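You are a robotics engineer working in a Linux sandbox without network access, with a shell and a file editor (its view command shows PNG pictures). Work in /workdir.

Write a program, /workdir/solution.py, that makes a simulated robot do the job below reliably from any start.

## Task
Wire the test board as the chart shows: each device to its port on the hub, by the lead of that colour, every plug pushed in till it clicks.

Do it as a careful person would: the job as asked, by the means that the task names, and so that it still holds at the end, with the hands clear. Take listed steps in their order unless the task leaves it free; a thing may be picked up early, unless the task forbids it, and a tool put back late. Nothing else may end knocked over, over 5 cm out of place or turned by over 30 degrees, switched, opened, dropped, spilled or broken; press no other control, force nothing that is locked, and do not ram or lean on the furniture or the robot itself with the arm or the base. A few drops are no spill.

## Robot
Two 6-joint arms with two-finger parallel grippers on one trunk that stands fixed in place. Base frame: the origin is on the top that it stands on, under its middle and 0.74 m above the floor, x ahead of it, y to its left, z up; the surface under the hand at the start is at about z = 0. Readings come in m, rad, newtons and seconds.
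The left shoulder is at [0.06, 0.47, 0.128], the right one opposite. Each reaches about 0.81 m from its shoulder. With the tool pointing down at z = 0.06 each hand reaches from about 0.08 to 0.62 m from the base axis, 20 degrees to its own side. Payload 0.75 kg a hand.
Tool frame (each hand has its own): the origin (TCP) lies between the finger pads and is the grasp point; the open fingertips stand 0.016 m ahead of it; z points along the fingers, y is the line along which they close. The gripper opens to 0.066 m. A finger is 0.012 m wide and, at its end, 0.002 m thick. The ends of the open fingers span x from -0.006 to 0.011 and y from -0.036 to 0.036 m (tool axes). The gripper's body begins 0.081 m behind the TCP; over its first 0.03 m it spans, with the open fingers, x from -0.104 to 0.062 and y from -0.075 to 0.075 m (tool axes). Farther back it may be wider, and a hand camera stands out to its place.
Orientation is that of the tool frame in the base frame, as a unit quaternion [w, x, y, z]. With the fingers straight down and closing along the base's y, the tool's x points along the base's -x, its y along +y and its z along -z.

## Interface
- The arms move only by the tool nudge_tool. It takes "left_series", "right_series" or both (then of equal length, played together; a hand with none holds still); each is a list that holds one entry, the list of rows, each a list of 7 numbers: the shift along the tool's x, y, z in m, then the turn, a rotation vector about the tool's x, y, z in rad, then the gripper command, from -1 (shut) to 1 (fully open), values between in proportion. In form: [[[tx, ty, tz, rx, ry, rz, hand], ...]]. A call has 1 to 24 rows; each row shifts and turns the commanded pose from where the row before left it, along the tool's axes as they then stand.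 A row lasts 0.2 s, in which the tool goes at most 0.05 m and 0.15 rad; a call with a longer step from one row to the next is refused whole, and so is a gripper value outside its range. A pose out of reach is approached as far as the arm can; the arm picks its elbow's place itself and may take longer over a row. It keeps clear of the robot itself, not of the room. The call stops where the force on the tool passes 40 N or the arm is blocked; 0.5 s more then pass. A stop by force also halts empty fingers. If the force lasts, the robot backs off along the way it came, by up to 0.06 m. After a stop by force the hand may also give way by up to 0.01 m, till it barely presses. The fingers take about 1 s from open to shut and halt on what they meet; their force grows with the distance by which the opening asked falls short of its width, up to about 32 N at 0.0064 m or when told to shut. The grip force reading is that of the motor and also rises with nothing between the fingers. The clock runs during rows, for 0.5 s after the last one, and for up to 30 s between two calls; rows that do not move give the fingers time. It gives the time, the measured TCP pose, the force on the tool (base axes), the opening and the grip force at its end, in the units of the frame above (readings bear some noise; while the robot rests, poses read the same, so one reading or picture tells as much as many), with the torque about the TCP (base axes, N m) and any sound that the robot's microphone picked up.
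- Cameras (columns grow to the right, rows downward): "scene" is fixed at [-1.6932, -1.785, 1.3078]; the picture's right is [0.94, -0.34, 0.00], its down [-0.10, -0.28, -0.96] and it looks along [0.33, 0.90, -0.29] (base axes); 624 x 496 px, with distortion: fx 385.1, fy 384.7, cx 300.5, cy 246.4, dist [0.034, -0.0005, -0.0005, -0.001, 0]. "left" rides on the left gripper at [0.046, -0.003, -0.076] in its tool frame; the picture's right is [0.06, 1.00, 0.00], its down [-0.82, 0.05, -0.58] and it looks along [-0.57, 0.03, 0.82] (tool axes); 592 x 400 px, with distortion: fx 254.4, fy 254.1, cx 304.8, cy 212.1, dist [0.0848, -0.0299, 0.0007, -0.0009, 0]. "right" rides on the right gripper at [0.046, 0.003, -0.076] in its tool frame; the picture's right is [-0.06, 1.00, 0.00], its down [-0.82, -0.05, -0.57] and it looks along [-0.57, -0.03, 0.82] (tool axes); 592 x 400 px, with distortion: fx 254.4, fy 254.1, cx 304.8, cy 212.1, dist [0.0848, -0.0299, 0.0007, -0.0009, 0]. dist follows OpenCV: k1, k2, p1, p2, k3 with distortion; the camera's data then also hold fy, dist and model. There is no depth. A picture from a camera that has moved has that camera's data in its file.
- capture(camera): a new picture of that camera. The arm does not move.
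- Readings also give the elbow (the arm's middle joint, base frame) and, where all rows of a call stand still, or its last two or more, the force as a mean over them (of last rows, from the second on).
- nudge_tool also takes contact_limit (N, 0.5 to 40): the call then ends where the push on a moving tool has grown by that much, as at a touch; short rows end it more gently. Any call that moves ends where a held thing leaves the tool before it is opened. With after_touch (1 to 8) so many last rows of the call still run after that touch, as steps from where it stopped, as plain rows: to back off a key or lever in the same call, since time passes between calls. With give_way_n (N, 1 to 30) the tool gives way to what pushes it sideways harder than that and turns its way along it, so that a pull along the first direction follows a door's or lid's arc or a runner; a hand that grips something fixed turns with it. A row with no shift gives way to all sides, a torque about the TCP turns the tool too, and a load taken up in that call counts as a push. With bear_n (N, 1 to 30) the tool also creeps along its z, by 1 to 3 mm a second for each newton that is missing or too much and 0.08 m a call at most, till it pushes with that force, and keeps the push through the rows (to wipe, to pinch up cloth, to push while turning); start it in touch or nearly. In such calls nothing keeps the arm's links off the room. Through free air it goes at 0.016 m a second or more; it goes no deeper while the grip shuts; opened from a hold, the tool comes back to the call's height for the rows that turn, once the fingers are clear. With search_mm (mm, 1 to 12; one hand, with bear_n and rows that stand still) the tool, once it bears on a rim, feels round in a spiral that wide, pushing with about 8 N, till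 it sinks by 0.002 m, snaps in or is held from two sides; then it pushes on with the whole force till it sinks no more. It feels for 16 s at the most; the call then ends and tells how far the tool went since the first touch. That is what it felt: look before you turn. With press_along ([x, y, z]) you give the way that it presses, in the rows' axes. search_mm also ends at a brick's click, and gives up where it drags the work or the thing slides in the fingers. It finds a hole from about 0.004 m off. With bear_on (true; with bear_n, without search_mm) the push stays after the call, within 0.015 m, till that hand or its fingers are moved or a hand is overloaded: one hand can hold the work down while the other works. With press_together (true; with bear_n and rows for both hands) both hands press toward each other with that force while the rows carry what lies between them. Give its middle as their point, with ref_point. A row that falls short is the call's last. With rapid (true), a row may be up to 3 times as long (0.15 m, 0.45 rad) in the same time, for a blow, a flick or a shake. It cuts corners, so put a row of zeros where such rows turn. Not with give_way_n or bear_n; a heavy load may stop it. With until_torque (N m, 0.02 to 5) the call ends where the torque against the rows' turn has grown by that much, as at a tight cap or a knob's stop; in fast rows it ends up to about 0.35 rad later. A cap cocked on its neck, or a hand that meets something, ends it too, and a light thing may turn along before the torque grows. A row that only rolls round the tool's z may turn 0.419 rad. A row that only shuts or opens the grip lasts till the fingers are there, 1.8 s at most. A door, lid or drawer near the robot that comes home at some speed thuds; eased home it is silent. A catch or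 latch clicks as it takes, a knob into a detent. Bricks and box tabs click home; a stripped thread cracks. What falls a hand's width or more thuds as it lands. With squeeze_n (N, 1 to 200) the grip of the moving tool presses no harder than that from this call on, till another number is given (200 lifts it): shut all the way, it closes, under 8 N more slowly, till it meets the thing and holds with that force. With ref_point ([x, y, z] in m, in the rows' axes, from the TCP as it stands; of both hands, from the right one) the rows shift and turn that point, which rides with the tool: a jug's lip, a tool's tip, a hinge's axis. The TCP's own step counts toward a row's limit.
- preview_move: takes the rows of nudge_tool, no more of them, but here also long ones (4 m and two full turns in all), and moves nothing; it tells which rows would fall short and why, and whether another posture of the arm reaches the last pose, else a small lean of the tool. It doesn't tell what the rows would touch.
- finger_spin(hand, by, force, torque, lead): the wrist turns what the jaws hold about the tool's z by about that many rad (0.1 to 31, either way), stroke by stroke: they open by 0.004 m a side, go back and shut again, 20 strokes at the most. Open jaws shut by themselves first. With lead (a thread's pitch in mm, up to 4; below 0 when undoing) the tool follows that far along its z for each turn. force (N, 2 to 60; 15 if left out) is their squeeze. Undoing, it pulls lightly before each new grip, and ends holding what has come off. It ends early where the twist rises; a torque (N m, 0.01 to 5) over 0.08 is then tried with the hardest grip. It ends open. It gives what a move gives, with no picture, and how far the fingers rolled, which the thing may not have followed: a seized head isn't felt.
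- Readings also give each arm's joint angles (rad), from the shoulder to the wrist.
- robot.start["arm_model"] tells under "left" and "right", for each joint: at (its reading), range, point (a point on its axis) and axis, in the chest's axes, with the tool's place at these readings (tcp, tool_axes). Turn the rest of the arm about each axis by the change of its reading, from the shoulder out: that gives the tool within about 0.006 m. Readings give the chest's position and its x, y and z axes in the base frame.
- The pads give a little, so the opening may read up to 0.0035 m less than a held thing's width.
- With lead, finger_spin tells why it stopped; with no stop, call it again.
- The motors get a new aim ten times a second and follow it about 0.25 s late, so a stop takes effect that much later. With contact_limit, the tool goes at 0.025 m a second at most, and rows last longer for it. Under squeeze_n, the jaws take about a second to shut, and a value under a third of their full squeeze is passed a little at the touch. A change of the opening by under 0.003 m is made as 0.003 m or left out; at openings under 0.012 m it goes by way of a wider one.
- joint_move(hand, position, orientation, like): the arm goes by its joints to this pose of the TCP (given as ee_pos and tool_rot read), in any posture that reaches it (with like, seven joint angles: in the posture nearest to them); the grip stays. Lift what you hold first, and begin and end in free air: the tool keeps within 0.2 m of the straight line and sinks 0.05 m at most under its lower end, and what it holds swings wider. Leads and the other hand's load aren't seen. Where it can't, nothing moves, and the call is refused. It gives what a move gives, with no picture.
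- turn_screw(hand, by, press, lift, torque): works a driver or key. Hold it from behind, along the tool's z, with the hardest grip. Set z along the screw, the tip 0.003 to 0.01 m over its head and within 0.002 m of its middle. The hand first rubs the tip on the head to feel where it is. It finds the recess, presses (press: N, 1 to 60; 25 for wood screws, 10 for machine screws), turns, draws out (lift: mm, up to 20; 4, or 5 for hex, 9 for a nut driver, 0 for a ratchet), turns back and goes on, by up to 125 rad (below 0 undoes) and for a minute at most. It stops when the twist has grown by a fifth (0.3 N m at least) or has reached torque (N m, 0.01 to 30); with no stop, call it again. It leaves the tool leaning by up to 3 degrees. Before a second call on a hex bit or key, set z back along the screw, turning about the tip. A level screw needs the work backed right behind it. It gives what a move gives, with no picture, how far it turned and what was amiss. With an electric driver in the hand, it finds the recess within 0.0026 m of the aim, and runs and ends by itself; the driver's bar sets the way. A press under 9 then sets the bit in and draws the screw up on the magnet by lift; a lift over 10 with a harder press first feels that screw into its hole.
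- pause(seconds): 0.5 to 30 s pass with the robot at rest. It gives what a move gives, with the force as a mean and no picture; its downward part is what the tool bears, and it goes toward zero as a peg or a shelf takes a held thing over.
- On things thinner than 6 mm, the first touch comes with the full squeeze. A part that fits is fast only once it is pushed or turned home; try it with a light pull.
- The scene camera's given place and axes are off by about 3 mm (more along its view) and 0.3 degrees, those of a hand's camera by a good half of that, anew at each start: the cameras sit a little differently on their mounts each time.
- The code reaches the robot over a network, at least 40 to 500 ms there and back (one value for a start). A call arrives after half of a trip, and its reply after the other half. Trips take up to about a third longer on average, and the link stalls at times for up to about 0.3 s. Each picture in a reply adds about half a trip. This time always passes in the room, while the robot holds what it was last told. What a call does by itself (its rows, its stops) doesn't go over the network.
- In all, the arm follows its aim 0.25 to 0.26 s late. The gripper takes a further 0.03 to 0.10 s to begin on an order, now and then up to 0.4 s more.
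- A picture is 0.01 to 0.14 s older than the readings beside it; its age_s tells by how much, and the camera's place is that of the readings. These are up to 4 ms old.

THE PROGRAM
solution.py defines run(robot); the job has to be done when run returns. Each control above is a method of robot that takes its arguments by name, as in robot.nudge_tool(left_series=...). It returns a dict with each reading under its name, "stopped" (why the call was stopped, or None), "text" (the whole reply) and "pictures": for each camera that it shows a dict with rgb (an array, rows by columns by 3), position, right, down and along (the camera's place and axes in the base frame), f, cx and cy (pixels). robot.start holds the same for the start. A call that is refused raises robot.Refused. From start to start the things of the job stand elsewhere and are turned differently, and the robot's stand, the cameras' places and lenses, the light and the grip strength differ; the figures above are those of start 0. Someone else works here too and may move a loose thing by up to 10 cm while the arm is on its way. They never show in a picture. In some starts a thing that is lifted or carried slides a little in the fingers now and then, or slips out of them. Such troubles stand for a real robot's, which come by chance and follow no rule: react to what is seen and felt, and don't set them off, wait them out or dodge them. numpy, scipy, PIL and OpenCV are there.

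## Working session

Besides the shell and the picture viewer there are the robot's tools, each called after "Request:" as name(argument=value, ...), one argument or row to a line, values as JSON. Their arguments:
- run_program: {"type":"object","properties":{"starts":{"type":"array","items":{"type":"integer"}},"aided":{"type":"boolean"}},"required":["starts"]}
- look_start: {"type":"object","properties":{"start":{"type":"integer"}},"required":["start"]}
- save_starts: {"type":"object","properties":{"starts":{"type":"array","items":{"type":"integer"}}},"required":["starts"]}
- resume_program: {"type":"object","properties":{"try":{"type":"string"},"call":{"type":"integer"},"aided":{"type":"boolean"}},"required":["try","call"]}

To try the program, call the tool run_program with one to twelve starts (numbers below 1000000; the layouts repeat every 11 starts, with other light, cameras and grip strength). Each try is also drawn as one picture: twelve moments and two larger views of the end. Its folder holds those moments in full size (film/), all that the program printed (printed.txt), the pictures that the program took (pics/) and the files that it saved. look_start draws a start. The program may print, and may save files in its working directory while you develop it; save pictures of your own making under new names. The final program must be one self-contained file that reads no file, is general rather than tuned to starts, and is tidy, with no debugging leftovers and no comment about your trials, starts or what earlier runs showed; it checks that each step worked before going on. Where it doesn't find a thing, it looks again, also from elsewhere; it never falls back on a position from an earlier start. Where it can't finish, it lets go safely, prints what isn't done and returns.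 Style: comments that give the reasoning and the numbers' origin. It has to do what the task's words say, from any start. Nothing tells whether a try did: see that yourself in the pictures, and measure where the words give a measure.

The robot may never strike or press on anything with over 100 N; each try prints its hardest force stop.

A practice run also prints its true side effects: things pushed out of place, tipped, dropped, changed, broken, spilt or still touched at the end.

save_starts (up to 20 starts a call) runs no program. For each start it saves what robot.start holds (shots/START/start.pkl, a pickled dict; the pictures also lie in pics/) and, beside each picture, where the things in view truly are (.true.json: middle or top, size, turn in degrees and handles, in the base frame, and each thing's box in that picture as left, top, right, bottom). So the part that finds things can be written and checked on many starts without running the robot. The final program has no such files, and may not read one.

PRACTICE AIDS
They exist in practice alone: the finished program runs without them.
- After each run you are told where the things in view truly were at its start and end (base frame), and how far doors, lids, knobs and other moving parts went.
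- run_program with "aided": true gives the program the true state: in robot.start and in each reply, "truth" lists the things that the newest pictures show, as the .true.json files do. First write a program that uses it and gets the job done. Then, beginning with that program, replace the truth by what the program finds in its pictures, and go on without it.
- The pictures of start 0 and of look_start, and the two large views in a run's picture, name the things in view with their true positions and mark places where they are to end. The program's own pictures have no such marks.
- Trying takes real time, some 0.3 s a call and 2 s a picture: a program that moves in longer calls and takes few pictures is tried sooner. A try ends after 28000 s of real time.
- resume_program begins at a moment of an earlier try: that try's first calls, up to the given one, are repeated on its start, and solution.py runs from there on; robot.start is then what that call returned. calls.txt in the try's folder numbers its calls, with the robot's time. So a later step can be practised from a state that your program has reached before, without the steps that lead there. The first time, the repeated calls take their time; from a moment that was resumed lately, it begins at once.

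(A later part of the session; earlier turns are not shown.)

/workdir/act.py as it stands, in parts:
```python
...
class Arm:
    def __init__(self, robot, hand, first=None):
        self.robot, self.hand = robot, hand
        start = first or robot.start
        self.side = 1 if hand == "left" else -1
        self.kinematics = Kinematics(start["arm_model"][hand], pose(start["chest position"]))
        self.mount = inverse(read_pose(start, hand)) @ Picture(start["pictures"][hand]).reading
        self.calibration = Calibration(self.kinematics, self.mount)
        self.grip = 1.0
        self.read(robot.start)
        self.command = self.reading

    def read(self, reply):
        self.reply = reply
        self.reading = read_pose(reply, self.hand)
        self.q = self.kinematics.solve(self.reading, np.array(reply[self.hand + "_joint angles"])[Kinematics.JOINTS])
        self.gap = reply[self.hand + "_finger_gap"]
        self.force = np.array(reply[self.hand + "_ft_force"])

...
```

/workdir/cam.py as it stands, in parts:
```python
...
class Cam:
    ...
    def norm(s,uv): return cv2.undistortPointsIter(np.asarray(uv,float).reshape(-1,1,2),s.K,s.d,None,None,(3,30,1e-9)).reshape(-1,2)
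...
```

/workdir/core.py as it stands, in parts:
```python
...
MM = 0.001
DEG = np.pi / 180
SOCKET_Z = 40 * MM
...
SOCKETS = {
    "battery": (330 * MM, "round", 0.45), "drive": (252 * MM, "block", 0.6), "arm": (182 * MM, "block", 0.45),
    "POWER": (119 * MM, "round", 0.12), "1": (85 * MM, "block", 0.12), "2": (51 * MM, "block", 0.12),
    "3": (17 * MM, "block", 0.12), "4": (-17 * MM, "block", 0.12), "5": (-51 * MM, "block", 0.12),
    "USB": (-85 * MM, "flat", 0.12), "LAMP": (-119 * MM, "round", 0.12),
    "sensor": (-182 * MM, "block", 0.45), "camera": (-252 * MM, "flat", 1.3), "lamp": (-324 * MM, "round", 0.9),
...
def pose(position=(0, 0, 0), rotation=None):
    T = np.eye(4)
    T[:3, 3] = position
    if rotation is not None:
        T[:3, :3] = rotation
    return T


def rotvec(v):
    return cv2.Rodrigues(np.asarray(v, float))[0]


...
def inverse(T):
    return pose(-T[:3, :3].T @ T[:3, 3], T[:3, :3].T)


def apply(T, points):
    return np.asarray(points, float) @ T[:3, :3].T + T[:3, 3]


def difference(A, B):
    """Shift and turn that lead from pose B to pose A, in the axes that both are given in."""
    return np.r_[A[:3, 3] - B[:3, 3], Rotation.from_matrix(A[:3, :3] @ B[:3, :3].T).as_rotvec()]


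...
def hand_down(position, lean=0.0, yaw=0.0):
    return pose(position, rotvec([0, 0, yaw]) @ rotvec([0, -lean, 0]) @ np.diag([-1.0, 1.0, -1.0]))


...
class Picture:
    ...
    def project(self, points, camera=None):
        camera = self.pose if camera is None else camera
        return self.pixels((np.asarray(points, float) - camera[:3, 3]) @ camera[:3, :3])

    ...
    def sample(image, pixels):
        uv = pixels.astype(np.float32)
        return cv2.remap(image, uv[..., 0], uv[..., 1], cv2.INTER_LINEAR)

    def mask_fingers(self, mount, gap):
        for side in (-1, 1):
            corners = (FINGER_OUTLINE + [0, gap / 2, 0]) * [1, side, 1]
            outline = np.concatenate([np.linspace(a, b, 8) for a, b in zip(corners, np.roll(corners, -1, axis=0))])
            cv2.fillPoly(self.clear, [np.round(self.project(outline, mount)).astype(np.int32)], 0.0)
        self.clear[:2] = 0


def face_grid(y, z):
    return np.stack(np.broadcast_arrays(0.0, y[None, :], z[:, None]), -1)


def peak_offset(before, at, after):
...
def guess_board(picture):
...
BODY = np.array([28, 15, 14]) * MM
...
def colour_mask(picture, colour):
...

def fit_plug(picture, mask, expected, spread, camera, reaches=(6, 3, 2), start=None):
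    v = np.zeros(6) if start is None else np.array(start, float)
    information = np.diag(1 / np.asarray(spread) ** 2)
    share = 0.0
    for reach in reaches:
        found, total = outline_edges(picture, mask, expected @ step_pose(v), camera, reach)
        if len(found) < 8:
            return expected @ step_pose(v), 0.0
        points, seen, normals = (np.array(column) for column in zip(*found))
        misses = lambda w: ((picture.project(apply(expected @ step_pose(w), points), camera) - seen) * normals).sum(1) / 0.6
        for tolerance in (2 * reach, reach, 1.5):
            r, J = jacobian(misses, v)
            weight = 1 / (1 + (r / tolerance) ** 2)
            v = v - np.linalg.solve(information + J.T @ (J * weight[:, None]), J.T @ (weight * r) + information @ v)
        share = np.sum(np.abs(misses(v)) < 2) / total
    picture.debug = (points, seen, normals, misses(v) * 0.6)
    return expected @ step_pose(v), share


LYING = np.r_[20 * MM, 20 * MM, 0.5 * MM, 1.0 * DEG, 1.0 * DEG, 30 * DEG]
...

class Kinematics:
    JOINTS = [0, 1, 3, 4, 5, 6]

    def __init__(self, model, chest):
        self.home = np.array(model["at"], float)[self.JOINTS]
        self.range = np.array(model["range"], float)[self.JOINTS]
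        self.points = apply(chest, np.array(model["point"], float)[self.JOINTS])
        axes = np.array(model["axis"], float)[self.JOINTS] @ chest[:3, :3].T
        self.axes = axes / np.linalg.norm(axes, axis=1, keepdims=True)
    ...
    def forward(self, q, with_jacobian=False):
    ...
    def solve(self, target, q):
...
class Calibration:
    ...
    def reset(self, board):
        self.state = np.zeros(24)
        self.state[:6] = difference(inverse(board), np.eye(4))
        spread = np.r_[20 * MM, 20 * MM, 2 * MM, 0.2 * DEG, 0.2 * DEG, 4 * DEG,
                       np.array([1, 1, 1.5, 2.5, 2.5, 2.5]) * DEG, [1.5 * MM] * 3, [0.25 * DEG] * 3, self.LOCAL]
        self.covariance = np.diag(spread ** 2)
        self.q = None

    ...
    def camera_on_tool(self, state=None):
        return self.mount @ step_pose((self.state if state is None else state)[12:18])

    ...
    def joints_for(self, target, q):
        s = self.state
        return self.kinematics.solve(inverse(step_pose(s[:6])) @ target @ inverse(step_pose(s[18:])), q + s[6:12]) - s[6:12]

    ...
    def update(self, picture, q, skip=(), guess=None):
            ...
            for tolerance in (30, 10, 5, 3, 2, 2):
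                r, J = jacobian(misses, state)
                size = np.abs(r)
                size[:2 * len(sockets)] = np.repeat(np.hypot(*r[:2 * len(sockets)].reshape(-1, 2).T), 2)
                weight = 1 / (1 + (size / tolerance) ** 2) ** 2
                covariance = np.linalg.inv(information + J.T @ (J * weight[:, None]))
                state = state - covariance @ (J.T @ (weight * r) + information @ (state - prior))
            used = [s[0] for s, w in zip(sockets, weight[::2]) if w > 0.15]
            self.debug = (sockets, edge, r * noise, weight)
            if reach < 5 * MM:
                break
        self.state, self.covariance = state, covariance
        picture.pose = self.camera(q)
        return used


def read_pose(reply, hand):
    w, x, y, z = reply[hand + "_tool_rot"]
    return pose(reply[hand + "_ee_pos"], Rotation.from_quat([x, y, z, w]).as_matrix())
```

View /workdir/runs/010_start0/film.png

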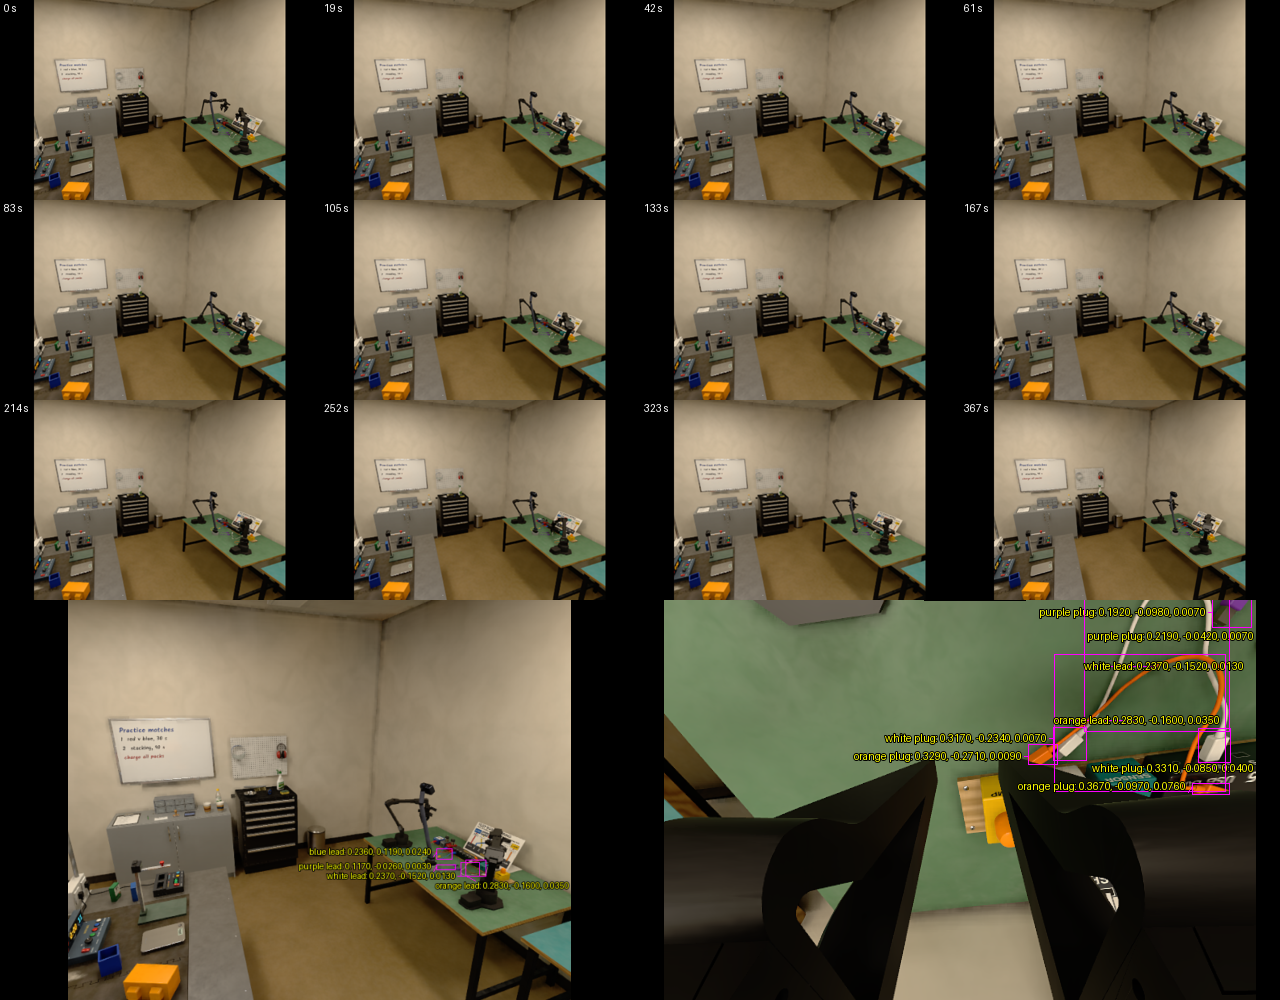

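```bash
cd /workdir && grep -B1 -E "^(0|6|12|18|24) \[" runs/010_start0/printed.txt | grep -v "^--" | paste - - | cut -c1-175 | sed 's/   place//'; grep -A1 "the commanded pose" runs/010_start0/printed.txt | grep -o "\] \[.*" | cut -c1-200; grep -A8 "^held" runs/010_start0/printed.txt | grep place | head -30 | cut -c1-110
```

```text
 [-1.1  0.1 -0.7  0.1  0.  -0.2] [-3.  0. -3.  1.  1.  0.] [-5.3  6.5  2.3] 	0 [-10.1   0.1  -0.7   0.1   0.   -0.2]
 [-9.6  0.4 -0.7  0.4  0.8 -0.3] [-17.   9. -14.  -8. -11.  -6.] [-14.   10.1   5.4] 	0 [-9.7  0.5 -0.7  0.4  0.8 -0.3]
 [-8.9  0.7 -1.6  0.6  1.1 -0.5] [-13.   5. -10. -15. -13.   7.] [-20.1  11.1   5.4] 	6 [-9.2  0.7 -1.7  0.6  1.1 -0.5]
 [-5.   1.4 -2.   0.6  0.8  0.1] [ -6.  -1.  -5.  -7. -12.  -2.] [-20.6   7.4   1. ] 	12 [-5.1  1.5 -2.1  0.6  0.8  0.1]
 [-3.7  1.8 -1.9  0.5  0.9 -0.4] [ -1.  -1.  -4. -12. -10.  15.] [-23.9   2.6  -0.7] 	18 [-3.9  1.9 -2.   0.5  0.9 -0.4]
 [-2.9  2.1 -1.6  0.3  0.7  0. ] [  1.   1.  -7. -10.  -5.   6.] [-28.7   5.9  -3.8] 	24 [-3.1  2.2 -1.7  0.3  0.7  0. ]
 [-3.1  0.5 -0.7  0.3  0.4  0.1] [-6.  3. -5.  2. -7. -8.] [-12.    5.    6.7] 	0 [-8.2  0.6 -0.7  0.3  0.4  0.1]
 [-7.   0.6 -2.2  0.5  1.  -0.2] [-12.   4. -11.  -2. -13.  -6.] [-16.9   5.3   6.2] 	0 [-7.2  0.7 -2.2  0.5  1.  -0.2]
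 [-4.   0.9 -2.3  0.5  1.  -0.1] [ -4.  -4.  -3.  -4. -13.   1.] [-17.3   4.1   1.2] 	6 [-4.2  1.  -2.3  0.5  1.  -0.1]
 [-3.1  0.8 -2.   0.3  0.9  0.1] [-1. -3. -2. -7. -9.  2.] [-15.4   0.8  -4.1] 	12 [-3.3  0.9 -2.1  0.3  0.9  0.1]
 [-2.9  1.1 -1.8  0.4  0.9 -0.1] [ -0.  -3.  -1.  -6. -11.   6.] [-18.3   0.1  -8.8] 	18 [-3.1  1.2 -1.8  0.4  0.9 -0.1]
 [ 1.3  1.4 -0.3  0.1  0.   0.1] [ 6. -3.  2.  1. -1.  3.] [-23.7  -0.1  -5.1] snap	24 [ 1.2  1.5 -0.3  0.1  0.   0.1]
 [-3.5 -1.1 -1.3 -0.1  0.5 -0.1] [-3.  3. -7. -6. -4. -1.] [-7.3 -3.8 -0.5] 	0 [-8.6 -1.2 -1.4 -0.1  0.5 -0.1]
 [-8.4  0.2 -3.8 -0.3  1.1  0.3] [-13.   1. -14. -12.  -5.   1.] [-13.9  -5.1   0.5] 	0 [-8.7  0.1 -3.8 -0.3  1.1  0.3]
 [-8.3  0.5 -3.9 -0.3  1.6  0.2] [-10.  -3.  -8. -21. -12.   8.] [-17.2  -2.8  -0.4] 	6 [-8.7  0.4 -4.  -0.3  1.6  0.2]
 [-8.2  0.5 -3.7 -0.3  1.6  0.1] [-10.  -3.  -7. -21. -13.   6.] [-20.8  -0.5  -5.6] 	12 [-8.6  0.5 -3.8 -0.3  1.6  0.1]
 [-8.2  0.5 -3.6 -0.3  1.6  0.1] [-10.  -2.  -7. -21. -13.   6.] [-27.1  -0.6  -2.2] 	18 [-8.6  0.5 -3.7 -0.3  1.6  0.1]
 [-7.9  0.5 -3.4 -0.3  1.6  0.1] [ -9.  -3.  -6. -22. -14.   7.] [-32.2   0.5  -1.5] 	24 [-8.3  0.5 -3.5 -0.3  1.6  0.1]
 [-3.  -0.1  0.3  0.   0.7  0.1] [ -1.   4.  -1. -12. -11.  10.] [-10.5  -3.8   3.6] 	0 [-8.2  0.9  0.2  0.   0.7  0.1]
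 [-6.5  0.1 -0.7 -0.1  1.2  0.1] [ -6.   5.  -5. -17. -19.   8.] [-16.2  -4.7   7.4] 	0 [-6.8  1.1 -0.7 -0.1  1.2  0.1]
 [-4.   0.  -0.1  0.   0.8  0. ] [ -3.   5.  -3. -13. -12.   7.] [-13.9  -2.6   1.7] 	6 [-4.2  1.  -0.1  0.   0.8  0. ]
 [-0.9  0.1 -0.3  0.2  0.6 -0.2] [  3.  -2.   3. -12.  -7.   8.] [-15.6  -1.7  -3.5] 	12 [-1.   1.1 -0.3  0.2  0.6 -0.2]
 [ 1.  -0.2 -0.2  0.3  0.2 -0.3] [  7.  -3.   3. -10.  -0.   8.] [-9.6  4.1 -4.5] snap	18 [ 1.   0.8 -0.2  0.3  0.2 -0.3]
] [ 2.6 -1.9  1.1] [-4.8  0.7 -1.   1.5  3.4 -2.3] [0. 0. 0. 0. 0. 0.]
] [ 2.3 -4.9  2.6] [-4.4  2.   1.1  0.5  3.2 -3.4] [0. 0. 0. 0. 0. 0.]
] [1.3 3.3 1.6] [ 0.4  0.8  0.2 -1.3  3.2  2.1] [0. 0. 0. 0. 0. 0.]
   place [-1.1 -0.8 -0.4  0.2 -0.   0.1] [-5. -3.  2.  3. -4. -7.] [-3.9  4.6  0. ] 
   place [-0.3 -0.1 -0.4  0.1  0.4  0. ] [ 1. -3.  4. -6. -5.  5.] [ 0.1 -2.7 -0.9] 
   place [-1.1  0.1 -0.7  0.1  0.  -0.2] [-3.  0. -3.  1.  1.  0.] [-5.3  6.5  2.3] 
   place [-9.6  0.4 -0.7  0.4  0.8 -0.3] [-17.   9. -14.  -8. -11.  -6.] [-14.   10.1   5.4] 
   place [-8.9  0.7 -1.6  0.6  1.1 -0.5] [-13.   5. -10. -15. -13.   7.] [-20.1  11.1   5.4] 
   place [ 0.1 -1.3 -0.1 -0.2  0.  -0. ] [-1. -2.  2. -3.  2.  0.] [ 1.  -1.8 -1.1] 
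   place [-0.4 -0.3 -1.6  0.3 -0.   0.1] [-3. -5.  2.  4. -1. -7.] [-0.5 -1.3  3.2] 
   place [-0.8  0.5 -0.7  0.1  0.2 -0.1] [ 0.  0. -2. -3.  0.  4.] [-3.   6.9  0. ] 
   place [ 0.2  0.4  0.7  0.  -0.   0.3] [ 0.  1.  1.  1. -3. -6.] [-1.2  2.8 -0.4] 
   place [ 0.   0.6 -0.6  0.3  0.2 -0.1] [ 1. -3.  2. -2. -5.  5.] [-4.4  5.9  1. ] 
   place [-2.5 -1.1 -0.5 -0.3 -0.1 -0.1] [-7.  6. -9. -3.  6. -3.] [ 0.9 -0.8  2.4] 
   place [-2.   0.4 -1.1 -0.1  0.  -0. ] [-2.  3. -8. -0.  6. -3.] [-4.4  2.   0.9] 
   place [-1.1  0.4 -0.8  0.1  0.1  0.3] [-2.  0. -3.  2. -1. -8.] [-5.5  2.6 -0.5] 
   place [-0.8  0.8 -0.3  0.3  0.1  0.1] [-3. -0. -1.  6. -5. -7.] [-2.9  1.1 -2. ] 
   place [ 0.3  0.4  0.2 -0.  -0.1  0. ] [ 1.  1. -1.  1.  1. -0.] [-2.8 -0.3 -1.5] 
   place [-3.1  0.5 -0.7  0.3  0.4  0.1] [-6.  3. -5.  2. -7. -8.] [-12.    5.    6.7] 
   place [-7.   0.6 -2.2  0.5  1.  -0.2] [-12.   4. -11.  -2. -13.  -6.] [-16.9   5.3   6.2] 
   place [-4.   0.9 -2.3  0.5  1.  -0.1] [ -4.  -4.  -3.  -4. -13.   1.] [-17.3   4.1   1.2] 
   place [-0.2 -0.8  0.  -0.1  0.  -0. ] [-1. -0.  0. -3.  1.  1.] [ 1.2 -0.5 -1.8] 
   place [ 1.2  1.2 -0.8  0.2 -0.  -0.2] [ 5. -3. -0.  4.  2.  5.] [-0.9  0.5  3.1] 
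   place [-2.3  1.7 -2.2  0.5  0.3 -0.1] [-3. -1. -6.  0. -3. -0.] [-4.1  6.6 -0.4] 
   place [ 1.1  0.6  0.2  0.4 -0.3 -0.2] [-1. -2.  2.  9. -4. -0.] [-1.6  2.8 -0.4] 
   place [-1.9  1.9  0.2  0.3  0.5 -0.3] [ -3.  -1.   3. -14.  -4.   1.] [-5.1 -3.9 -0.8] 
   place [-0.3  0.8  0.2 -0.1  0.   0.2] [-2. -1.  2. -0. -2.  2.] [-0.3  1.   0. ] 
   place [-0.2  0.8  0.1 -0.   0.   0.1] [-2. -2.  2. -0. -2.  0.] [1.4 1.9 0.6] 
   place [-3.5 -1.1 -1.3 -0.1  0.5 -0.1] [-3.  3. -7. -6. -4. -1.] [-7.3 -3.8 -0.5] 
   place [-8.4  0.2 -3.8 -0.3  1.1  0.3] [-13.   1. -14. -12.  -5.   1.] [-13.9  -5.1   0.5] 
   place [-8.3  0.5 -3.9 -0.3  1.6  0.2] [-10.  -3.  -8. -21. -12.   8.] [-17.2  -2.8  -0.4] 
   place [ 0.2  0.4 -0.1  0.   0.1 -0.1] [ 0. -2.  2. -2. -0.  1.] [ 0.4  1.3 -0.9] 
   place [ 1.5 -3.  -2.6 -0.6  0.1 -0.1] [ 5. -4. -2.  4. -3.  2.] [-2.  -1.2  1.5] 
```

```bash
cd /workdir && python - <<'E'
s=open('core.py').read()
s=s.replace("    picture.debug = (points, seen, normals, misses(v) * 0.6)\n","").replace("            self.debug = (sockets, edge, r * noise, weight)\n","")
s=s.replace("np.array([1, 1, 1.5, 2.5, 2.5, 2.5]) * DEG","np.array([1, 1, 1.5, 3.5, 3.5, 3.5]) * DEG")
s=s.replace('''        self.clear[:2] = 0
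''','''        self.clear[:2] = 0

    def mask_solid(self, corners):
        seen_from = apply(inverse(self.pose), corners)
        if seen_from[:, 2].min() > 0.02:
            cv2.fillConvexPoly(self.clear, cv2.convexHull(np.round(self.pixels(seen_from)).astype(np.int32)), 0.0)
''')
a=s.index("LYING = "); b=s.index("class Kinematics")
s=s[:a]+'''LYING = np.r_[20 * MM, 20 * MM, 0.5 * MM, 1 * DEG, 1 * DEG, 30 * DEG]
PROPPED = np.r_[20 * MM, 20 * MM, 3 * MM, 15 * DEG, 10 * DEG, 30 * DEG]
HALF_TURN = pose(rotation=np.diag([-1.0, -1.0, 1.0]))


def box_corners(x0, x1, width, height):
    return np.array([(x, y * width / 2, z * height / 2) for x in (x0, x1) for y in (-1, 1) for z in (-1, 1)])


PLUG_PARTS = [box_corners(-14 * MM, 14 * MM, 14 * MM, 13 * MM), box_corners(-24 * MM, -14 * MM, 6.5 * MM, 6.5 * MM),
              box_corners(-34 * MM, -24 * MM, 3.5 * MM, 3.5 * MM)]


def heading(plug):
    return np.arctan2(plug[1, 0], plug[0, 0])


def boot_evidence(picture, mask, plug):
    pixels = picture.project(apply(plug, [[(x * MM, 0, MM) for x in range(-26, -17)]]))
    return np.mean((picture.sample(mask, pixels) - 0.5) * picture.sample(picture.clear, pixels))


def find_plugs(picture, colour):
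    mask = colour_mask(picture, colour)
    eye, level = picture.pose[:3, 3], BODY[2] / 2
    xs = np.arange(eye[0] - 0.3, min(eye[0] + 0.4, -5 * MM), MM)
    ys = np.arange(eye[1] - 0.35, eye[1] + 0.35, MM)
    if len(xs) < 20:
        return []
    pixels = picture.project(np.stack(np.broadcast_arrays(xs[:, None], ys[None], level), -1))
    known = picture.sample(picture.clear, pixels)
    plan = picture.sample(mask, pixels) * known
    disc = lambda size: cv2.getStructuringElement(cv2.MORPH_ELLIPSE, (size, size))
    solid = cv2.morphologyEx((plan > 0.5).astype(np.uint8), cv2.MORPH_OPEN, disc(7))
    solid = cv2.morphologyEx(cv2.morphologyEx(solid, cv2.MORPH_CLOSE, disc(9)), cv2.MORPH_OPEN, disc(11))
    _, _, stats, middles = cv2.connectedComponentsWithStats(solid)
    plugs = []
    for area, (j, i) in zip(stats[1:, cv2.CC_STAT_AREA], middles[1:]):
        if not 200 < area < 2500:
            continue
        i0, j0 = max(int(i) - 36, 0), max(int(j) - 36, 0)
        window, weight = (a[i0:int(i) + 37, j0:int(j) + 37] for a in (plan, known))
        trials = []
        for yaw in np.arange(0, 360, 10) * DEG:
            for ahead in (0, 3 * MM):
                plug = pose([xs[0] + i * MM, ys[0] + j * MM, level], rotvec([0, 0, yaw])) @ pose([ahead, 0, 0])
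                drawn = np.zeros_like(window)
                for part in PLUG_PARTS:
                    p = apply(plug, part)
                    p = eye + (p - eye) * ((level - eye[2]) / (p[:, 2:] - eye[2]))
                    corners = ((p[:, 1::-1] - [ys[j0], xs[i0]]) / MM * 4).astype(np.int32)
                    cv2.fillConvexPoly(drawn, cv2.convexHull(corners), 1.0, shift=2)
                trials.append(((drawn * window).sum() / (np.maximum(drawn, window) * weight).sum(), plug))
        rough = max(trials, key=lambda trial: trial[0])[1]
        plug, share = fit_plug(picture, mask, rough, LYING, picture.pose)
        if share < 0.85:
            propped, better = fit_plug(picture, mask, rough @ pose([0, 0, 2 * MM]), PROPPED, picture.pose)
            if better > share + 0.15:
                plug, share = propped, better
        lead = boot_evidence(picture, mask, plug) - boot_evidence(picture, mask, plug @ HALF_TURN)
        middle_seen = picture.sample(picture.clear, picture.project(apply(plug, PLUG_PARTS[0][None]))).mean()
        if share > 0.5 and abs(lead) > 0.15 and middle_seen > 0.7:
            plugs.append((plug if lead > 0 else plug @ HALF_TURN, share))
    return plugs


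'''+s[b:]
s=s.replace('''    start=None):
    v = np.zeros(6) if start is None else np.array(start, float)''','''):
    v = np.zeros(6)''').replace(", start=None):\n    v = np.zeros(6) if start is None else np.array(start, float)","):\n    v = np.zeros(6)")
open('core.py','w').write(s)
E
cat > job.py <<'E'
from core import *  # DBG
import pickle, time  # DBG
np.set_printoptions(precision=1, suppress=True, linewidth=190)  # DBG
LOG = []  # DBG
def show(v): return np.r_[v[:3] / MM, v[3:6] / DEG].round(1)  # DBG
def where(T): return show(difference(T, np.eye(4)))  # DBG
def note(*a): print(len([e for e in LOG if e["kind"] == "look"]), *a)  # DBG

WIRING = {"red": ("battery", "POWER"), "yellow": ("drive", "2"), "blue": ("arm", "1"),
          "purple": ("sensor", "4"), "white": ("camera", "USB"), "orange": ("lamp", "LAMP")}
NOSE = {"round": 8 * MM, "flat": 8 * MM, "block": 12 * MM}
STIFFNESS = np.array([70.0, 200.0, 240.0, 60.0, 100.0, 60.0])
PLAY = np.array([4, 7, 7, 2, 2, 3]) * 1e-3
LEAN = 12 * DEG
TRAVEL_Z = 0.095
CARRY = np.array([-0.075, 0.063])


class Stopped(Exception):
    """A move ended early: the arm met something, or what it held has left the fingers."""


class Arm:
    def __init__(self, robot, hand):
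        self.robot, self.hand, start = robot, hand, robot.start
        self.side = 1 if hand == "left" else -1
        self.kinematics = Kinematics(start["arm_model"][hand], pose(start["chest position"]))
        self.mount = inverse(read_pose(start, hand)) @ Picture(start["pictures"][hand]).reading
        self.calibration = Calibration(self.kinematics, self.mount)
        self.grip, self.bias, self.heard, self.parked = 1.0, np.zeros(6), "", False
        self.read(start)
        self.command = self.reading

    def read(self, reply):
        self.reading = read_pose(reply, self.hand)
        self.q = self.kinematics.solve(self.reading, np.array(reply[self.hand + "_joint angles"])[Kinematics.JOINTS])
        self.gap = reply[self.hand + "_finger_gap"]
        self.heard += " " + str(reply.get("heard", ""))
        self.force = np.array(reply[self.hand + "_ft_force"])  # DBG

    @property
    def tool(self):
        return self.calibration.tool(self.q)

    def rows_to(self, goal, speed):
        change, begin, rows = difference(goal, self.command), self.command, []
        count = int(max(np.linalg.norm(change[:3]) / 0.03, np.linalg.norm(change[3:]) / 0.09) / speed) + 1
        for share in (1 - np.cos(np.pi * np.arange(1, count + 1) / count)) / 2:
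            step = pose(begin[:3, 3] + share * change[:3], rotvec(share * change[3:]) @ begin[:3, :3])
            rows.append([*difference(inverse(self.command) @ step, np.eye(4)).tolist(), self.grip])
            self.command = step
        return rows

    def send(self, rows, rest=1, **options):
        rows, self.parked = rows + [[0.0] * 6 + [self.grip]] * rest, False
        for first in range(0, len(rows), 24):
            reply = self.robot.nudge_tool(**{self.hand + "_series": [rows[first:first + 24]]}, **options)
            self.read(reply)
            LOG.append(dict(kind="move", hand=self.hand, command=self.command, tool=self.tool, reply={k: v for k, v in reply.items() if k != "pictures"}))  # DBG
            if "heard" in reply: note("HEARD", reply["heard"])  # DBG
            if reply["stopped"]:
                note("STOPPED", reply["stopped"], where(self.tool)[:3])  # DBG
                self.command = self.reading
                raise Stopped(reply["stopped"])

    def reaches(self, target):
        q = self.calibration.joints_for(target, self.q)
        low, high = self.kinematics.range.T
        error = difference(self.calibration.tool(q), target)
        return np.abs(error).max() < MM and np.all((q > low + 0.03) & (q < high - 0.03))

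    def go(self, *targets, speed=0.9, push=0.0, learn=0.0):
        rows, q = [], self.q
        for target in targets:
            goal = self.calibration.joints_for(target, q)
            aim = goal + self.bias + PLAY * np.clip((goal - q) / 0.003, -1, 1)
            if push:
                tool, J = self.kinematics.forward(goal + self.calibration.state[6:12], True)
                force = tool[:3, :3] @ target[0, :3] * push
                aim += J.T @ np.r_[force, np.cross(tool[:3, 2] * 13 * MM, force)] / STIFFNESS
            rows, q = rows + self.rows_to(self.kinematics.forward(aim), speed), goal
        self.send(rows)
        self.bias += learn * np.clip(q - self.q, -0.012, 0.012)
        error = difference(self.tool, targets[-1])
        if np.abs(error[:3]).max() > 0.005: note("   off", show(error), self.force, "at", where(targets[-1])[:3])  # DBG
        return error

    def settle(self, target, tolerance, tries, axes=(0, 1, 2)):
        error = difference(self.tool, target)
        for n in range(tries):
            if np.linalg.norm(error[list(axes)]) < tolerance and np.linalg.norm(error[:3]) < 3 * MM:
                break
            error = self.go(target, speed=0.3, learn=0.5)
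        note("   settled", n, show(error), self.force)  # DBG
        return error

    def set_opening(self, gap):
        self.grip = float(np.clip(gap / 0.033 - 1, -1, 1))

    def move_fingers(self, gap):
        self.set_opening(gap)
        self.send([], rest=2)

    def travel(self, target):
        here, path = self.tool, []
        level = max(TRAVEL_Z, min(here[2, 3], target[2, 3]))
        if here[2, 3] < level - 5 * MM:
            path.append(here @ pose([0, 0, -(level - here[2, 3]) / abs(here[2, 2])]))
        if target[2, 3] < level - 5 * MM:
            path.append(target @ pose([0, 0, -(level - target[2, 3]) / abs(target[2, 2])]))
        return self.go(*path, target)

    def capture(self):
        reply = self.robot.capture(camera=self.hand)
        picture = Picture(reply["pictures"][self.hand])
        picture.mask_fingers(self.mount, self.gap)
        self.reading = picture.reading @ inverse(self.mount)
        self.q = self.kinematics.solve(self.reading, self.q)
        picture.pose = self.calibration.camera(self.q)
        LOG.append(dict(kind="look", hand=self.hand, tag="", pic=reply["pictures"][self.hand], q=self.q, gap=self.gap, pose=picture.pose, tool=self.tool, truth=reply.get("truth")))  # DBG
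        return picture

    def find_board(self):
        for x, z, lean in ((0.2, 0.2, 35), (0.2, 0.22, 20), (0.28, 0.2, 42), (0.15, 0.25, 28)):
            self.send(self.rows_to(hand_down([x, 0.16 * self.side, z], lean * DEG), 0.9))
            for closer in (False, True):
                if closer:
                    self.go(hand_down([-0.11, 0.14 * self.side, 0.14], 40 * DEG))
                picture = self.capture()
                score, board, camera = guess_board(picture)
                self.calibration.reset(board)
                sockets = self.calibration.update(picture, self.q, guess=camera)
                note("board", self.hand, round(score), len(sockets), where(board))  # DBG
                if score < 10:
                    break
                if closer and len(sockets) >= 6:
                    return True
        return False

    def park(self):
        if not self.parked:
            if self.tool[2, 3] < TRAVEL_Z:
                self.travel(self.tool @ pose([0, 0, -0.09]))
            self.send(self.rows_to(hand_down([0.24, 0.36 * self.side, 0.25]), 0.9))
            self.parked = True


def seat(socket, out=0.0):
    return pose([-BODY[0] / 2 - out, SOCKETS[socket][0], SOCKET_Z])


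def grasp_pose(plug, lean=LEAN, along=0.0, turn=0.0, raised=0.0):
    point = apply(plug, [along, 0, 0])
    tip_z = max(point[2] - 4.5 * MM, 2.5 * MM) + raised
    hand = hand_down([0, 0, 0], lean, heading(plug) + turn)
    lowest = min(apply(hand, [(-6 * MM, 0, 16 * MM), (9 * MM, 0, 16 * MM)])[:, 2])
    pads = apply(hand, [1.5 * MM, 0, 11 * MM])
    return pose([point[0] - pads[0], point[1] - pads[1], tip_z - lowest]) @ hand


def hand_points(gap):
    finger = [(x, side * (gap / 2 + y), z) for side in (-1, 1) for z in np.arange(-40, 17, 4) * MM
              for x in np.linspace(-6 * MM + (z - 16 * MM) * 0.06, 10 * MM - (z - 16 * MM) * 0.2, 4)
              for y in np.linspace(0, 2 * MM - (z - 16 * MM) * 0.34, 3)]
    body = [(x, y, -81 * MM) for x in np.linspace(-0.104, 0.062, 9) for y in np.linspace(-0.075, 0.075, 9)]
    camera = [(x, y, -60 * MM) for x in (0.03, 0.066) for y in (-0.022, 0, 0.022)]
    return np.array(finger + body + camera)


class Job:
    def __init__(self, robot):
        self.arms = [Arm(robot, "left"), Arm(robot, "right")]
        self.wiring = WIRING
        self.seated = set()
        self.loose = {colour: [] for colour in WIRING}

    def use(self, arm):
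        for other in self.arms:
            if other is not arm:
                other.park()
        return arm

    def look(self, arm, held=None, tag=""):
        picture = arm.capture()
        before = picture.pose  # DBG
        solids = [seat(socket) for socket in self.seated] + ([] if held is None else [arm.tool @ held])
        open_view = picture.clear.copy()
        for plug in solids:
            picture.mask_solid(apply(plug, box_corners(-26 * MM, 15 * MM, 17 * MM, 16 * MM)))
        used = arm.calibration.update(picture, arm.q, self.seated)
        picture.open_view = open_view
        LOG[-1].update(tag=tag, pose=picture.pose, tool=arm.tool, seated=set(self.seated), used=used)  # DBG
        if np.abs(difference(picture.pose, before)[:3]).max() > MM or tag == "front": note("   look", tag, used, show(difference(picture.pose, before)))  # DBG
        return picture

    def note_plugs(self, picture, colours):
        for colour in colours:
            found = find_plugs(picture, colour)
            in_view = lambda plug: picture.sample(picture.clear, picture.project(apply(plug, 1.5 * PLUG_PARTS[0][None]))).min() > 0.99
            apart = lambda plug: all(np.linalg.norm(plug[:3, 3] - new[:3, 3]) > 0.02 for new, _ in found)
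            kept = [plug for plug in self.loose[colour] if apart(plug) and not in_view(plug)]
            self.loose[colour] = ([plug for plug, _ in sorted(found, key=lambda f: -f[1])] + kept)[:len(self.open_sockets(colour))]
            if found: note("   seen", colour, [(where(p)[[0, 1, 2, 5]], round(float(s), 2)) for p, s in found])  # DBG

    def open_sockets(self, colour):
        return [socket for socket in self.wiring[colour] if socket not in self.seated]

    def view(self, arm, x, y, height, colours):
        for lean in np.array([5, -10, -25, -38]) * DEG:
            eye = np.array([x - height * np.tan(lean + 11 * DEG), y, height])
            hand = hand_down([0, 0, 0], lean)
            target = pose(eye - apply(hand, arm.mount[:3, 3])) @ hand
            on_base = arm.kinematics.forward(arm.calibration.joints_for(target, arm.q))
            if on_base[0, 3] > 0.15 and target[0, 3] < 0.03 and arm.reaches(target):
                self.use(arm).set_opening(0.066)
                arm.travel(target)
                self.note_plugs(self.look(arm, tag="view"), colours)
                return True
        return False

    def survey(self, arm, colours, enough=lambda: False):
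        for x, y in ((-0.07, 0.1), (-0.07, 0.33), (-0.19, 0.33), (-0.19, 0.1), (-0.31, 0.1), (-0.31, 0.3)):
            if not enough():
                self.view(arm, x, y * arm.side, 0.25, colours)

    def locate(self, arm, colour):
        wanted = len(self.open_sockets(colour))
        if self.loose[colour]:
            x, y = np.mean([plug[:2, 3] for plug in self.loose[colour]], axis=0)
            self.view(arm, min(x, -0.06), y, 0.22, self.wiring)
        for searcher in sorted(self.arms, key=lambda a: a is not arm):
            self.survey(searcher, self.wiring, lambda: len(self.loose[colour]) >= wanted)
        return self.loose[colour]

    def clearance(self, target, gap):
        boxes = [((0, -0.39, 0), (0.1, 0.39, 0.066)), ((0.005, 0.15, 0), (0.1, 0.29, 0.122)), ((0.005, -0.36, 0), (0.1, -0.15, 0.122))]
        boxes += [(seat(s)[:3, 3] - [0.024, 0.0075, 0.007], seat(s)[:3, 3] + [0.014, 0.0075, 0.007]) for s in self.seated]
        points = np.concatenate([apply(target, hand_points(gap) - [0, 0, back]) for back in (0, 0.015, 0.03, 0.05)])
        return min(np.linalg.norm(np.maximum(np.maximum(low - points, points - high), 0), axis=1).min() for low, high in boxes)

    def plan_grasp(self, arm, plug):
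        """(hand pose, opening, whether this grip is fit for plugging in), or None."""
        for lean in (12, 20, 4):
            for along in (-1, -5):
                target = grasp_pose(plug, lean * DEG, along * MM)
                if self.clearance(target, 0.028) > 4 * MM and arm.reaches(target) and arm.reaches(target @ pose([0, 0, -0.06])):
                    return target, 0.028, True
        ways = [(lean, along, turn) for lean in (-20, -8, 12, 25, 36) for along in (0, -9, -19, -32) for turn in (0, 25, -25, 180, 155, -155)]
        for lean, along, turn in sorted(ways, key=lambda w: abs(w[0] - 12) / 25 - w[1] / 12 + abs(np.sin(w[2] * DEG)) * 4):
            gap = 0.028 if turn % 180 == 0 else 0.038
            target = grasp_pose(plug, lean * DEG, along * MM, turn * DEG)
            if self.clearance(target, gap) > 3 * MM and arm.reaches(target) and arm.reaches(target @ pose([0, 0, -0.06])):
                note("rescue", lean, along, turn)  # DBG
                return target, gap, False
        return None

    def pick(self, arm, colour, plug):
        for _ in range(3):
            plan = self.plan_grasp(arm, plug)
            if plan is None:
                raise Stopped("no way to grip it")
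            target, gap, _ = plan
            hover = target @ pose([6 * MM, 0, -0.035])
            arm.set_opening(gap)
            if np.linalg.norm(difference(arm.tool, hover) * [1, 1, 1, 0.1, 0.1, 0.1]) > 0.012:
                arm.travel(hover)
            picture = self.look(arm, tag="hover")
            self.note_plugs(picture, [colour])
            found = [p for p, _ in find_plugs(picture, colour)]
            if not found:
                raise Stopped("the plug is no longer there")
            expected, plug = plug, min(found, key=lambda p: np.linalg.norm(p[:3, 3] - plug[:3, 3]))
            if np.linalg.norm(difference(plug, expected) * [1, 1, 1, 0.03, 0.03, 0.03]) < 0.008:
                break
        plan = self.plan_grasp(arm, plug)
        if plan is None:
            raise Stopped("no way to grip it")
        target, gap, fit_to_plug = plan
        arm.go(target @ pose([0, 0, -0.016]), speed=0.4, learn=0.5)
        arm.go(target, speed=0.3)
        error = arm.settle(target, 1.5 * MM, 2)
        if np.linalg.norm(error[:3]) > 4 * MM:
            raise Stopped("the fingers did not get down beside the plug")
        arm.move_fingers(0)
        held = inverse(arm.tool) @ plug
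        note("grip", arm.gap, where(held))  # DBG
        if fit_to_plug:
            axis = held[:3, 0] * [1, 0, 1] / np.linalg.norm(held[::2, 0])
            held = pose(held[:3, 3] * [1, 0, 1], np.c_[axis, [0, 1, 0], np.cross(axis, [0, 1, 0])])
        self.loose[colour] = [p for p in self.loose[colour] if np.linalg.norm(p[:3, 3] - plug[:3, 3]) > 0.02]
        return held, fit_to_plug and 0.012 < arm.gap < 0.0155

    def put_down(self, arm, colour, held):
        plug = arm.tool @ held
        turn = np.clip(-heading(plug), -60 * DEG, 60 * DEG)
        place = [min(plug[0, 3] - 0.02, -0.09), plug[1, 3], plug[2, 3] + 3 * MM]
        hand = pose(place, rotvec([0, 0, turn]) @ plug[:3, :3]) @ inverse(held)
        lowest = min(apply(hand, hand_points(arm.gap))[:, 2].min(), apply(hand @ held, PLUG_PARTS[0])[:, 2].min())
        arm.go(pose(np.array(place) - plug[:3, 3]) @ arm.tool, hand, pose([0, 0, 2 * MM - lowest]) @ hand, speed=0.5)
        self.loose[colour].append(arm.tool @ held)
        arm.move_fingers(0.028)

    def fit_held(self, arm, picture, colour, held):
        picture.clear = np.ones_like(picture.clear)
        mask, camera = colour_mask(picture, colour), arm.calibration.camera_on_tool()
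        near, share = fit_plug(picture, mask, held, np.r_[0.5 * MM, MM, 0.4 * MM, DEG, 0.6 * DEG, DEG], camera)
        far, far_share = fit_plug(picture, mask, held, np.r_[5 * MM, MM, 4 * MM, DEG, 10 * DEG, DEG], camera, (16, 10, 6, 3, 2))
        slid = np.linalg.norm(difference(far, held) * [1, 0, 1, 0, 0.03, 0]) > 2.5 * MM and far_share >= share
        note("   held", show(difference(near, held)), round(share, 2), show(difference(far, held)), round(far_share, 2), "SLID" * int(slid))  # DBG
        return (far, far_share) if slid else (near, share)

    def press_home(self, arm, socket, held, aim):
        nose = NOSE[SOCKETS[socket][1]]
        grip, arm.heard = inverse(held), ""
        arm.go(aim @ seat(socket, nose - 2 * MM) @ grip, speed=0.1)
        steer = np.zeros(3)
        for step, push in enumerate((7, 12, 17, 21, 24, 25, 26, 26, 26)):
            off = difference(arm.tool @ held, seat(socket))
            note("   push", push, show(off), arm.force)  # DBG
            out = -off[0]
            if "snap" in arm.heard or (step >= 3 and out > nose - 1.5 * MM):
                break
            steer = np.clip(steer - 0.7 * (off[:3] - aim[:3, 3]) * [0, 1, 1], -5 * MM, 5 * MM)
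            arm.go(pose(steer) @ aim @ seat(socket, out - 1.5 * MM) @ grip, speed=0.1, push=push)
        arm.go(arm.tool, speed=0.2)
        return "snap" in arm.heard

    def plug_in(self, arm, colour, socket, held):
        nose = NOSE[SOCKETS[socket][1]]
        plug = arm.tool @ held
        x, y = min(plug[0, 3], CARRY[0]), SOCKETS[socket][0]
        path = [pose([x, plug[1, 3], plug[2, 3] + 8 * MM], plug[:3, :3]), pose([x, plug[1, 3], CARRY[1]], plug[:3, :3]),
                pose([CARRY[0], y, CARRY[1]]), seat(socket, nose + 0.018)]
        arm.go(*[p @ inverse(held) for p in path], speed=0.6)
        for dy, dz in ((0, 0), (0, 0), (0, 1.2), (1.2, 0), (-1.2, 0), (0, -1.2)):
            picture = self.look(arm, held, tag="front")
            held, share = self.fit_held(arm, picture, colour, held)
            if share < 0.4 or not 0.012 < arm.gap < 0.0155:
                break
            aim = pose([0, dy * MM, dz * MM])
            arm.go(aim @ seat(socket, nose + 8 * MM) @ inverse(held), speed=0.3, learn=0.5)
            arm.settle(aim @ seat(socket, nose + 2 * MM) @ inverse(held), 0.8 * MM, 6, axes=(1, 2))
            try:
                clicked = self.press_home(arm, socket, held, aim)
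            except Stopped:
                clicked = "snap" in arm.heard
            if clicked:
                arm.move_fingers(0.024)
                arm.go(arm.tool @ pose([0.01, 0, -0.04]), speed=0.5)
                return True
            self.look(arm, held, tag="failed")  # DBG
            arm.go(pose([-(nose + 0.018), 0, 0]) @ arm.tool, speed=0.3)
        self.put_down(arm, colour, held)
        return False

    def seat_error(self, picture, colour, socket):
        clear, picture.clear = picture.clear, picture.open_view
        plug, share = fit_plug(picture, colour_mask(picture, colour), seat(socket), np.r_[6 * MM, 0.5 * MM, 0.4 * MM, DEG, DEG, DEG], picture.pose, (10, 6, 3, 2))
        picture.clear = clear
        note("SEAT", socket, show(difference(plug, seat(socket))), round(share, 2))  # DBG
        return seat(socket)[0, 3] - plug[0, 3], share

    def connect_one(self, colour):
        sockets = sorted(self.open_sockets(colour), key=lambda s: SOCKETS[s][0])
        arm = self.arms[0 if np.mean([SOCKETS[s][0] for s in self.wiring[colour]]) > 0 else 1]
        plugs = sorted(self.locate(arm, colour), key=lambda p: p[1, 3])
        if not plugs:
            raise Stopped("no loose plug found")
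        if len(plugs) == 2:
            spreads = [plugs[0][1, 3] - SOCKETS[sockets[0]][0], SOCKETS[sockets[1]][0] - plugs[1][1, 3]]
            plug, socket = plugs[int(np.argmax(spreads))], sockets[int(np.argmax(spreads))]
        else:
            plug, socket = plugs[0], min(sockets, key=lambda s: abs(SOCKETS[s][0] - plugs[0][1, 3]))
        note("=====", colour, socket, where(plug), time.strftime("%X"))  # DBG
        held, fit_to_plug = self.pick(self.use(arm), colour, plug)
        if not fit_to_plug:
            self.put_down(arm, colour, held)
        elif self.plug_in(arm, colour, socket, held):
            self.seated.add(socket)
            self.seat_error(self.look(arm, tag="seat"), colour, socket)

    def recover(self):
        for arm in self.arms:
            if arm.gap < 0.02:
                arm.move_fingers(0.028)

    def run(self):
        for arm in self.arms:
            if not self.use(arm).find_board():
                return
            for x, y, z, lean, yaw in ((-0.09, 0.26, 0.1, 28, -15), (-0.1, 0.08, 0.08, 24, 15)):
                arm.go(hand_down([x, y * arm.side, z], lean * DEG, yaw * arm.side * DEG))
                self.look(arm, tag="calibrate")
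            self.survey(arm, self.wiring)
        nearness = lambda colour: max([plug[0, 3] for plug in self.loose[colour]], default=-1)
        side = lambda colour: SOCKETS[self.wiring[colour][0]][0] > 0
        for colour in sorted(self.wiring, key=lambda c: (side(c), -nearness(c))):
            for _ in range(6):
                if self.open_sockets(colour):
                    try:
                        self.connect_one(colour)
                    except Stopped as reason:
                        note("FAILED", colour, reason)  # DBG
                        self.recover()
        for arm in self.arms:
            arm.park()


def run(robot):
    job = Job(robot)
    try:
        job.run()
    finally:
        pickle.dump(dict(log=LOG, start=robot.start), open("log.pkl", "wb"))  # DBG
        print("not done:", [s for c in job.wiring for s in job.open_sockets(c)])
E
cat > solution.py <<'E'
import sys, io, contextlib; sys.path.insert(0,'/workdir')
import job
def run(robot):
    with open('notes.txt','w',buffering=1) as f, contextlib.redirect_stdout(f):
        job.run(robot)
    t=open('notes.txt').read().split('\n')
    print(t[-2], {k:sum(k in l for l in t) for k in ('=====','FAILED','STOPPED','rescue','SLID','pop','look front')})
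E
```

```text
(no output)
```

Request:
run_program(
  starts=[0],
  aided=true,
)

```text
start 0: the program ran to its end; ended at 711 s after 432 calls; force stops 0; side effects: none; picture: runs/011_start0/film.png
truly, at the start (base frame, m): red lead middle [0.204, 0.331, 0.003]; red plug middle [0.302, 0.359, 0.007], turned -91.0 degrees; red plug middle [0.3, 0.297, 0.007], turned -91.0 degrees; yellow plug middle [0.194, 0.136, 0.007], turned -77.0 degrees; blue lead middle [0.206, 0.113, 0.003]; blue plug middle [0.299, 0.17, 0.007], turned -97.0 degrees; blue plug middle [0.292, 0.108, 0.007], turned -97.0 degrees; purple lead middle [0.117, -0.026, 0.003]; purple plug middle [0.219, -0.042, 0.007], turned -116.0 degrees; white lead middle [0.205, -0.144, 0.003]; white plug middle [0.284, -0.072, 0.007], turned -77.0 degrees; white plug middle [0.298, -0.132, 0.007], turned -77.0 degrees; orange plug middle [0.262, -0.329, 0.007], turned -111.0 degrees; orange plug middle [0.24, -0.387, 0.007], turned -111.0 degrees; wiring chart middle [0.577, -0.059, 0.133], turned -88.0 degrees
truly, at the end (base frame, m): red lead middle [0.269, 0.231, 0.056]; red plug middle [0.331, 0.33, 0.041], turned -89.0 degrees; red plug middle [0.327, 0.118, 0.038], turned -86.0 degrees; yellow lead middle [0.249, 0.151, 0.026]; yellow plug middle [0.333, 0.252, 0.04], turned -90.0 degrees; blue lead middle [0.246, 0.107, 0.021]; blue plug middle [0.333, 0.182, 0.04], turned -90.0 degrees; blue plug middle [0.333, 0.085, 0.04], turned -90.0 degrees; purple lead middle [0.243, -0.1, 0.025]; purple plug middle [0.333, -0.017, 0.04], turned -90.0 degrees; purple plug middle [0.333, -0.182, 0.04], turned -90.0 degrees; white lead middle [0.246, -0.179, 0.022];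 white plug middle [0.331, -0.085, 0.04], turned -90.0 degrees; white plug middle [0.331, -0.252, 0.04], turned -90.0 degrees; orange lead middle [0.25, -0.22, 0.026]; orange plug middle [0.331, -0.119, 0.04], turned -89.0 degrees
not done: [] {'=====': 17, 'FAILED': 2, 'STOPPED': 1, 'rescue': 6, 'SLID': 2, 'pop': 0, 'look front': 19}
```

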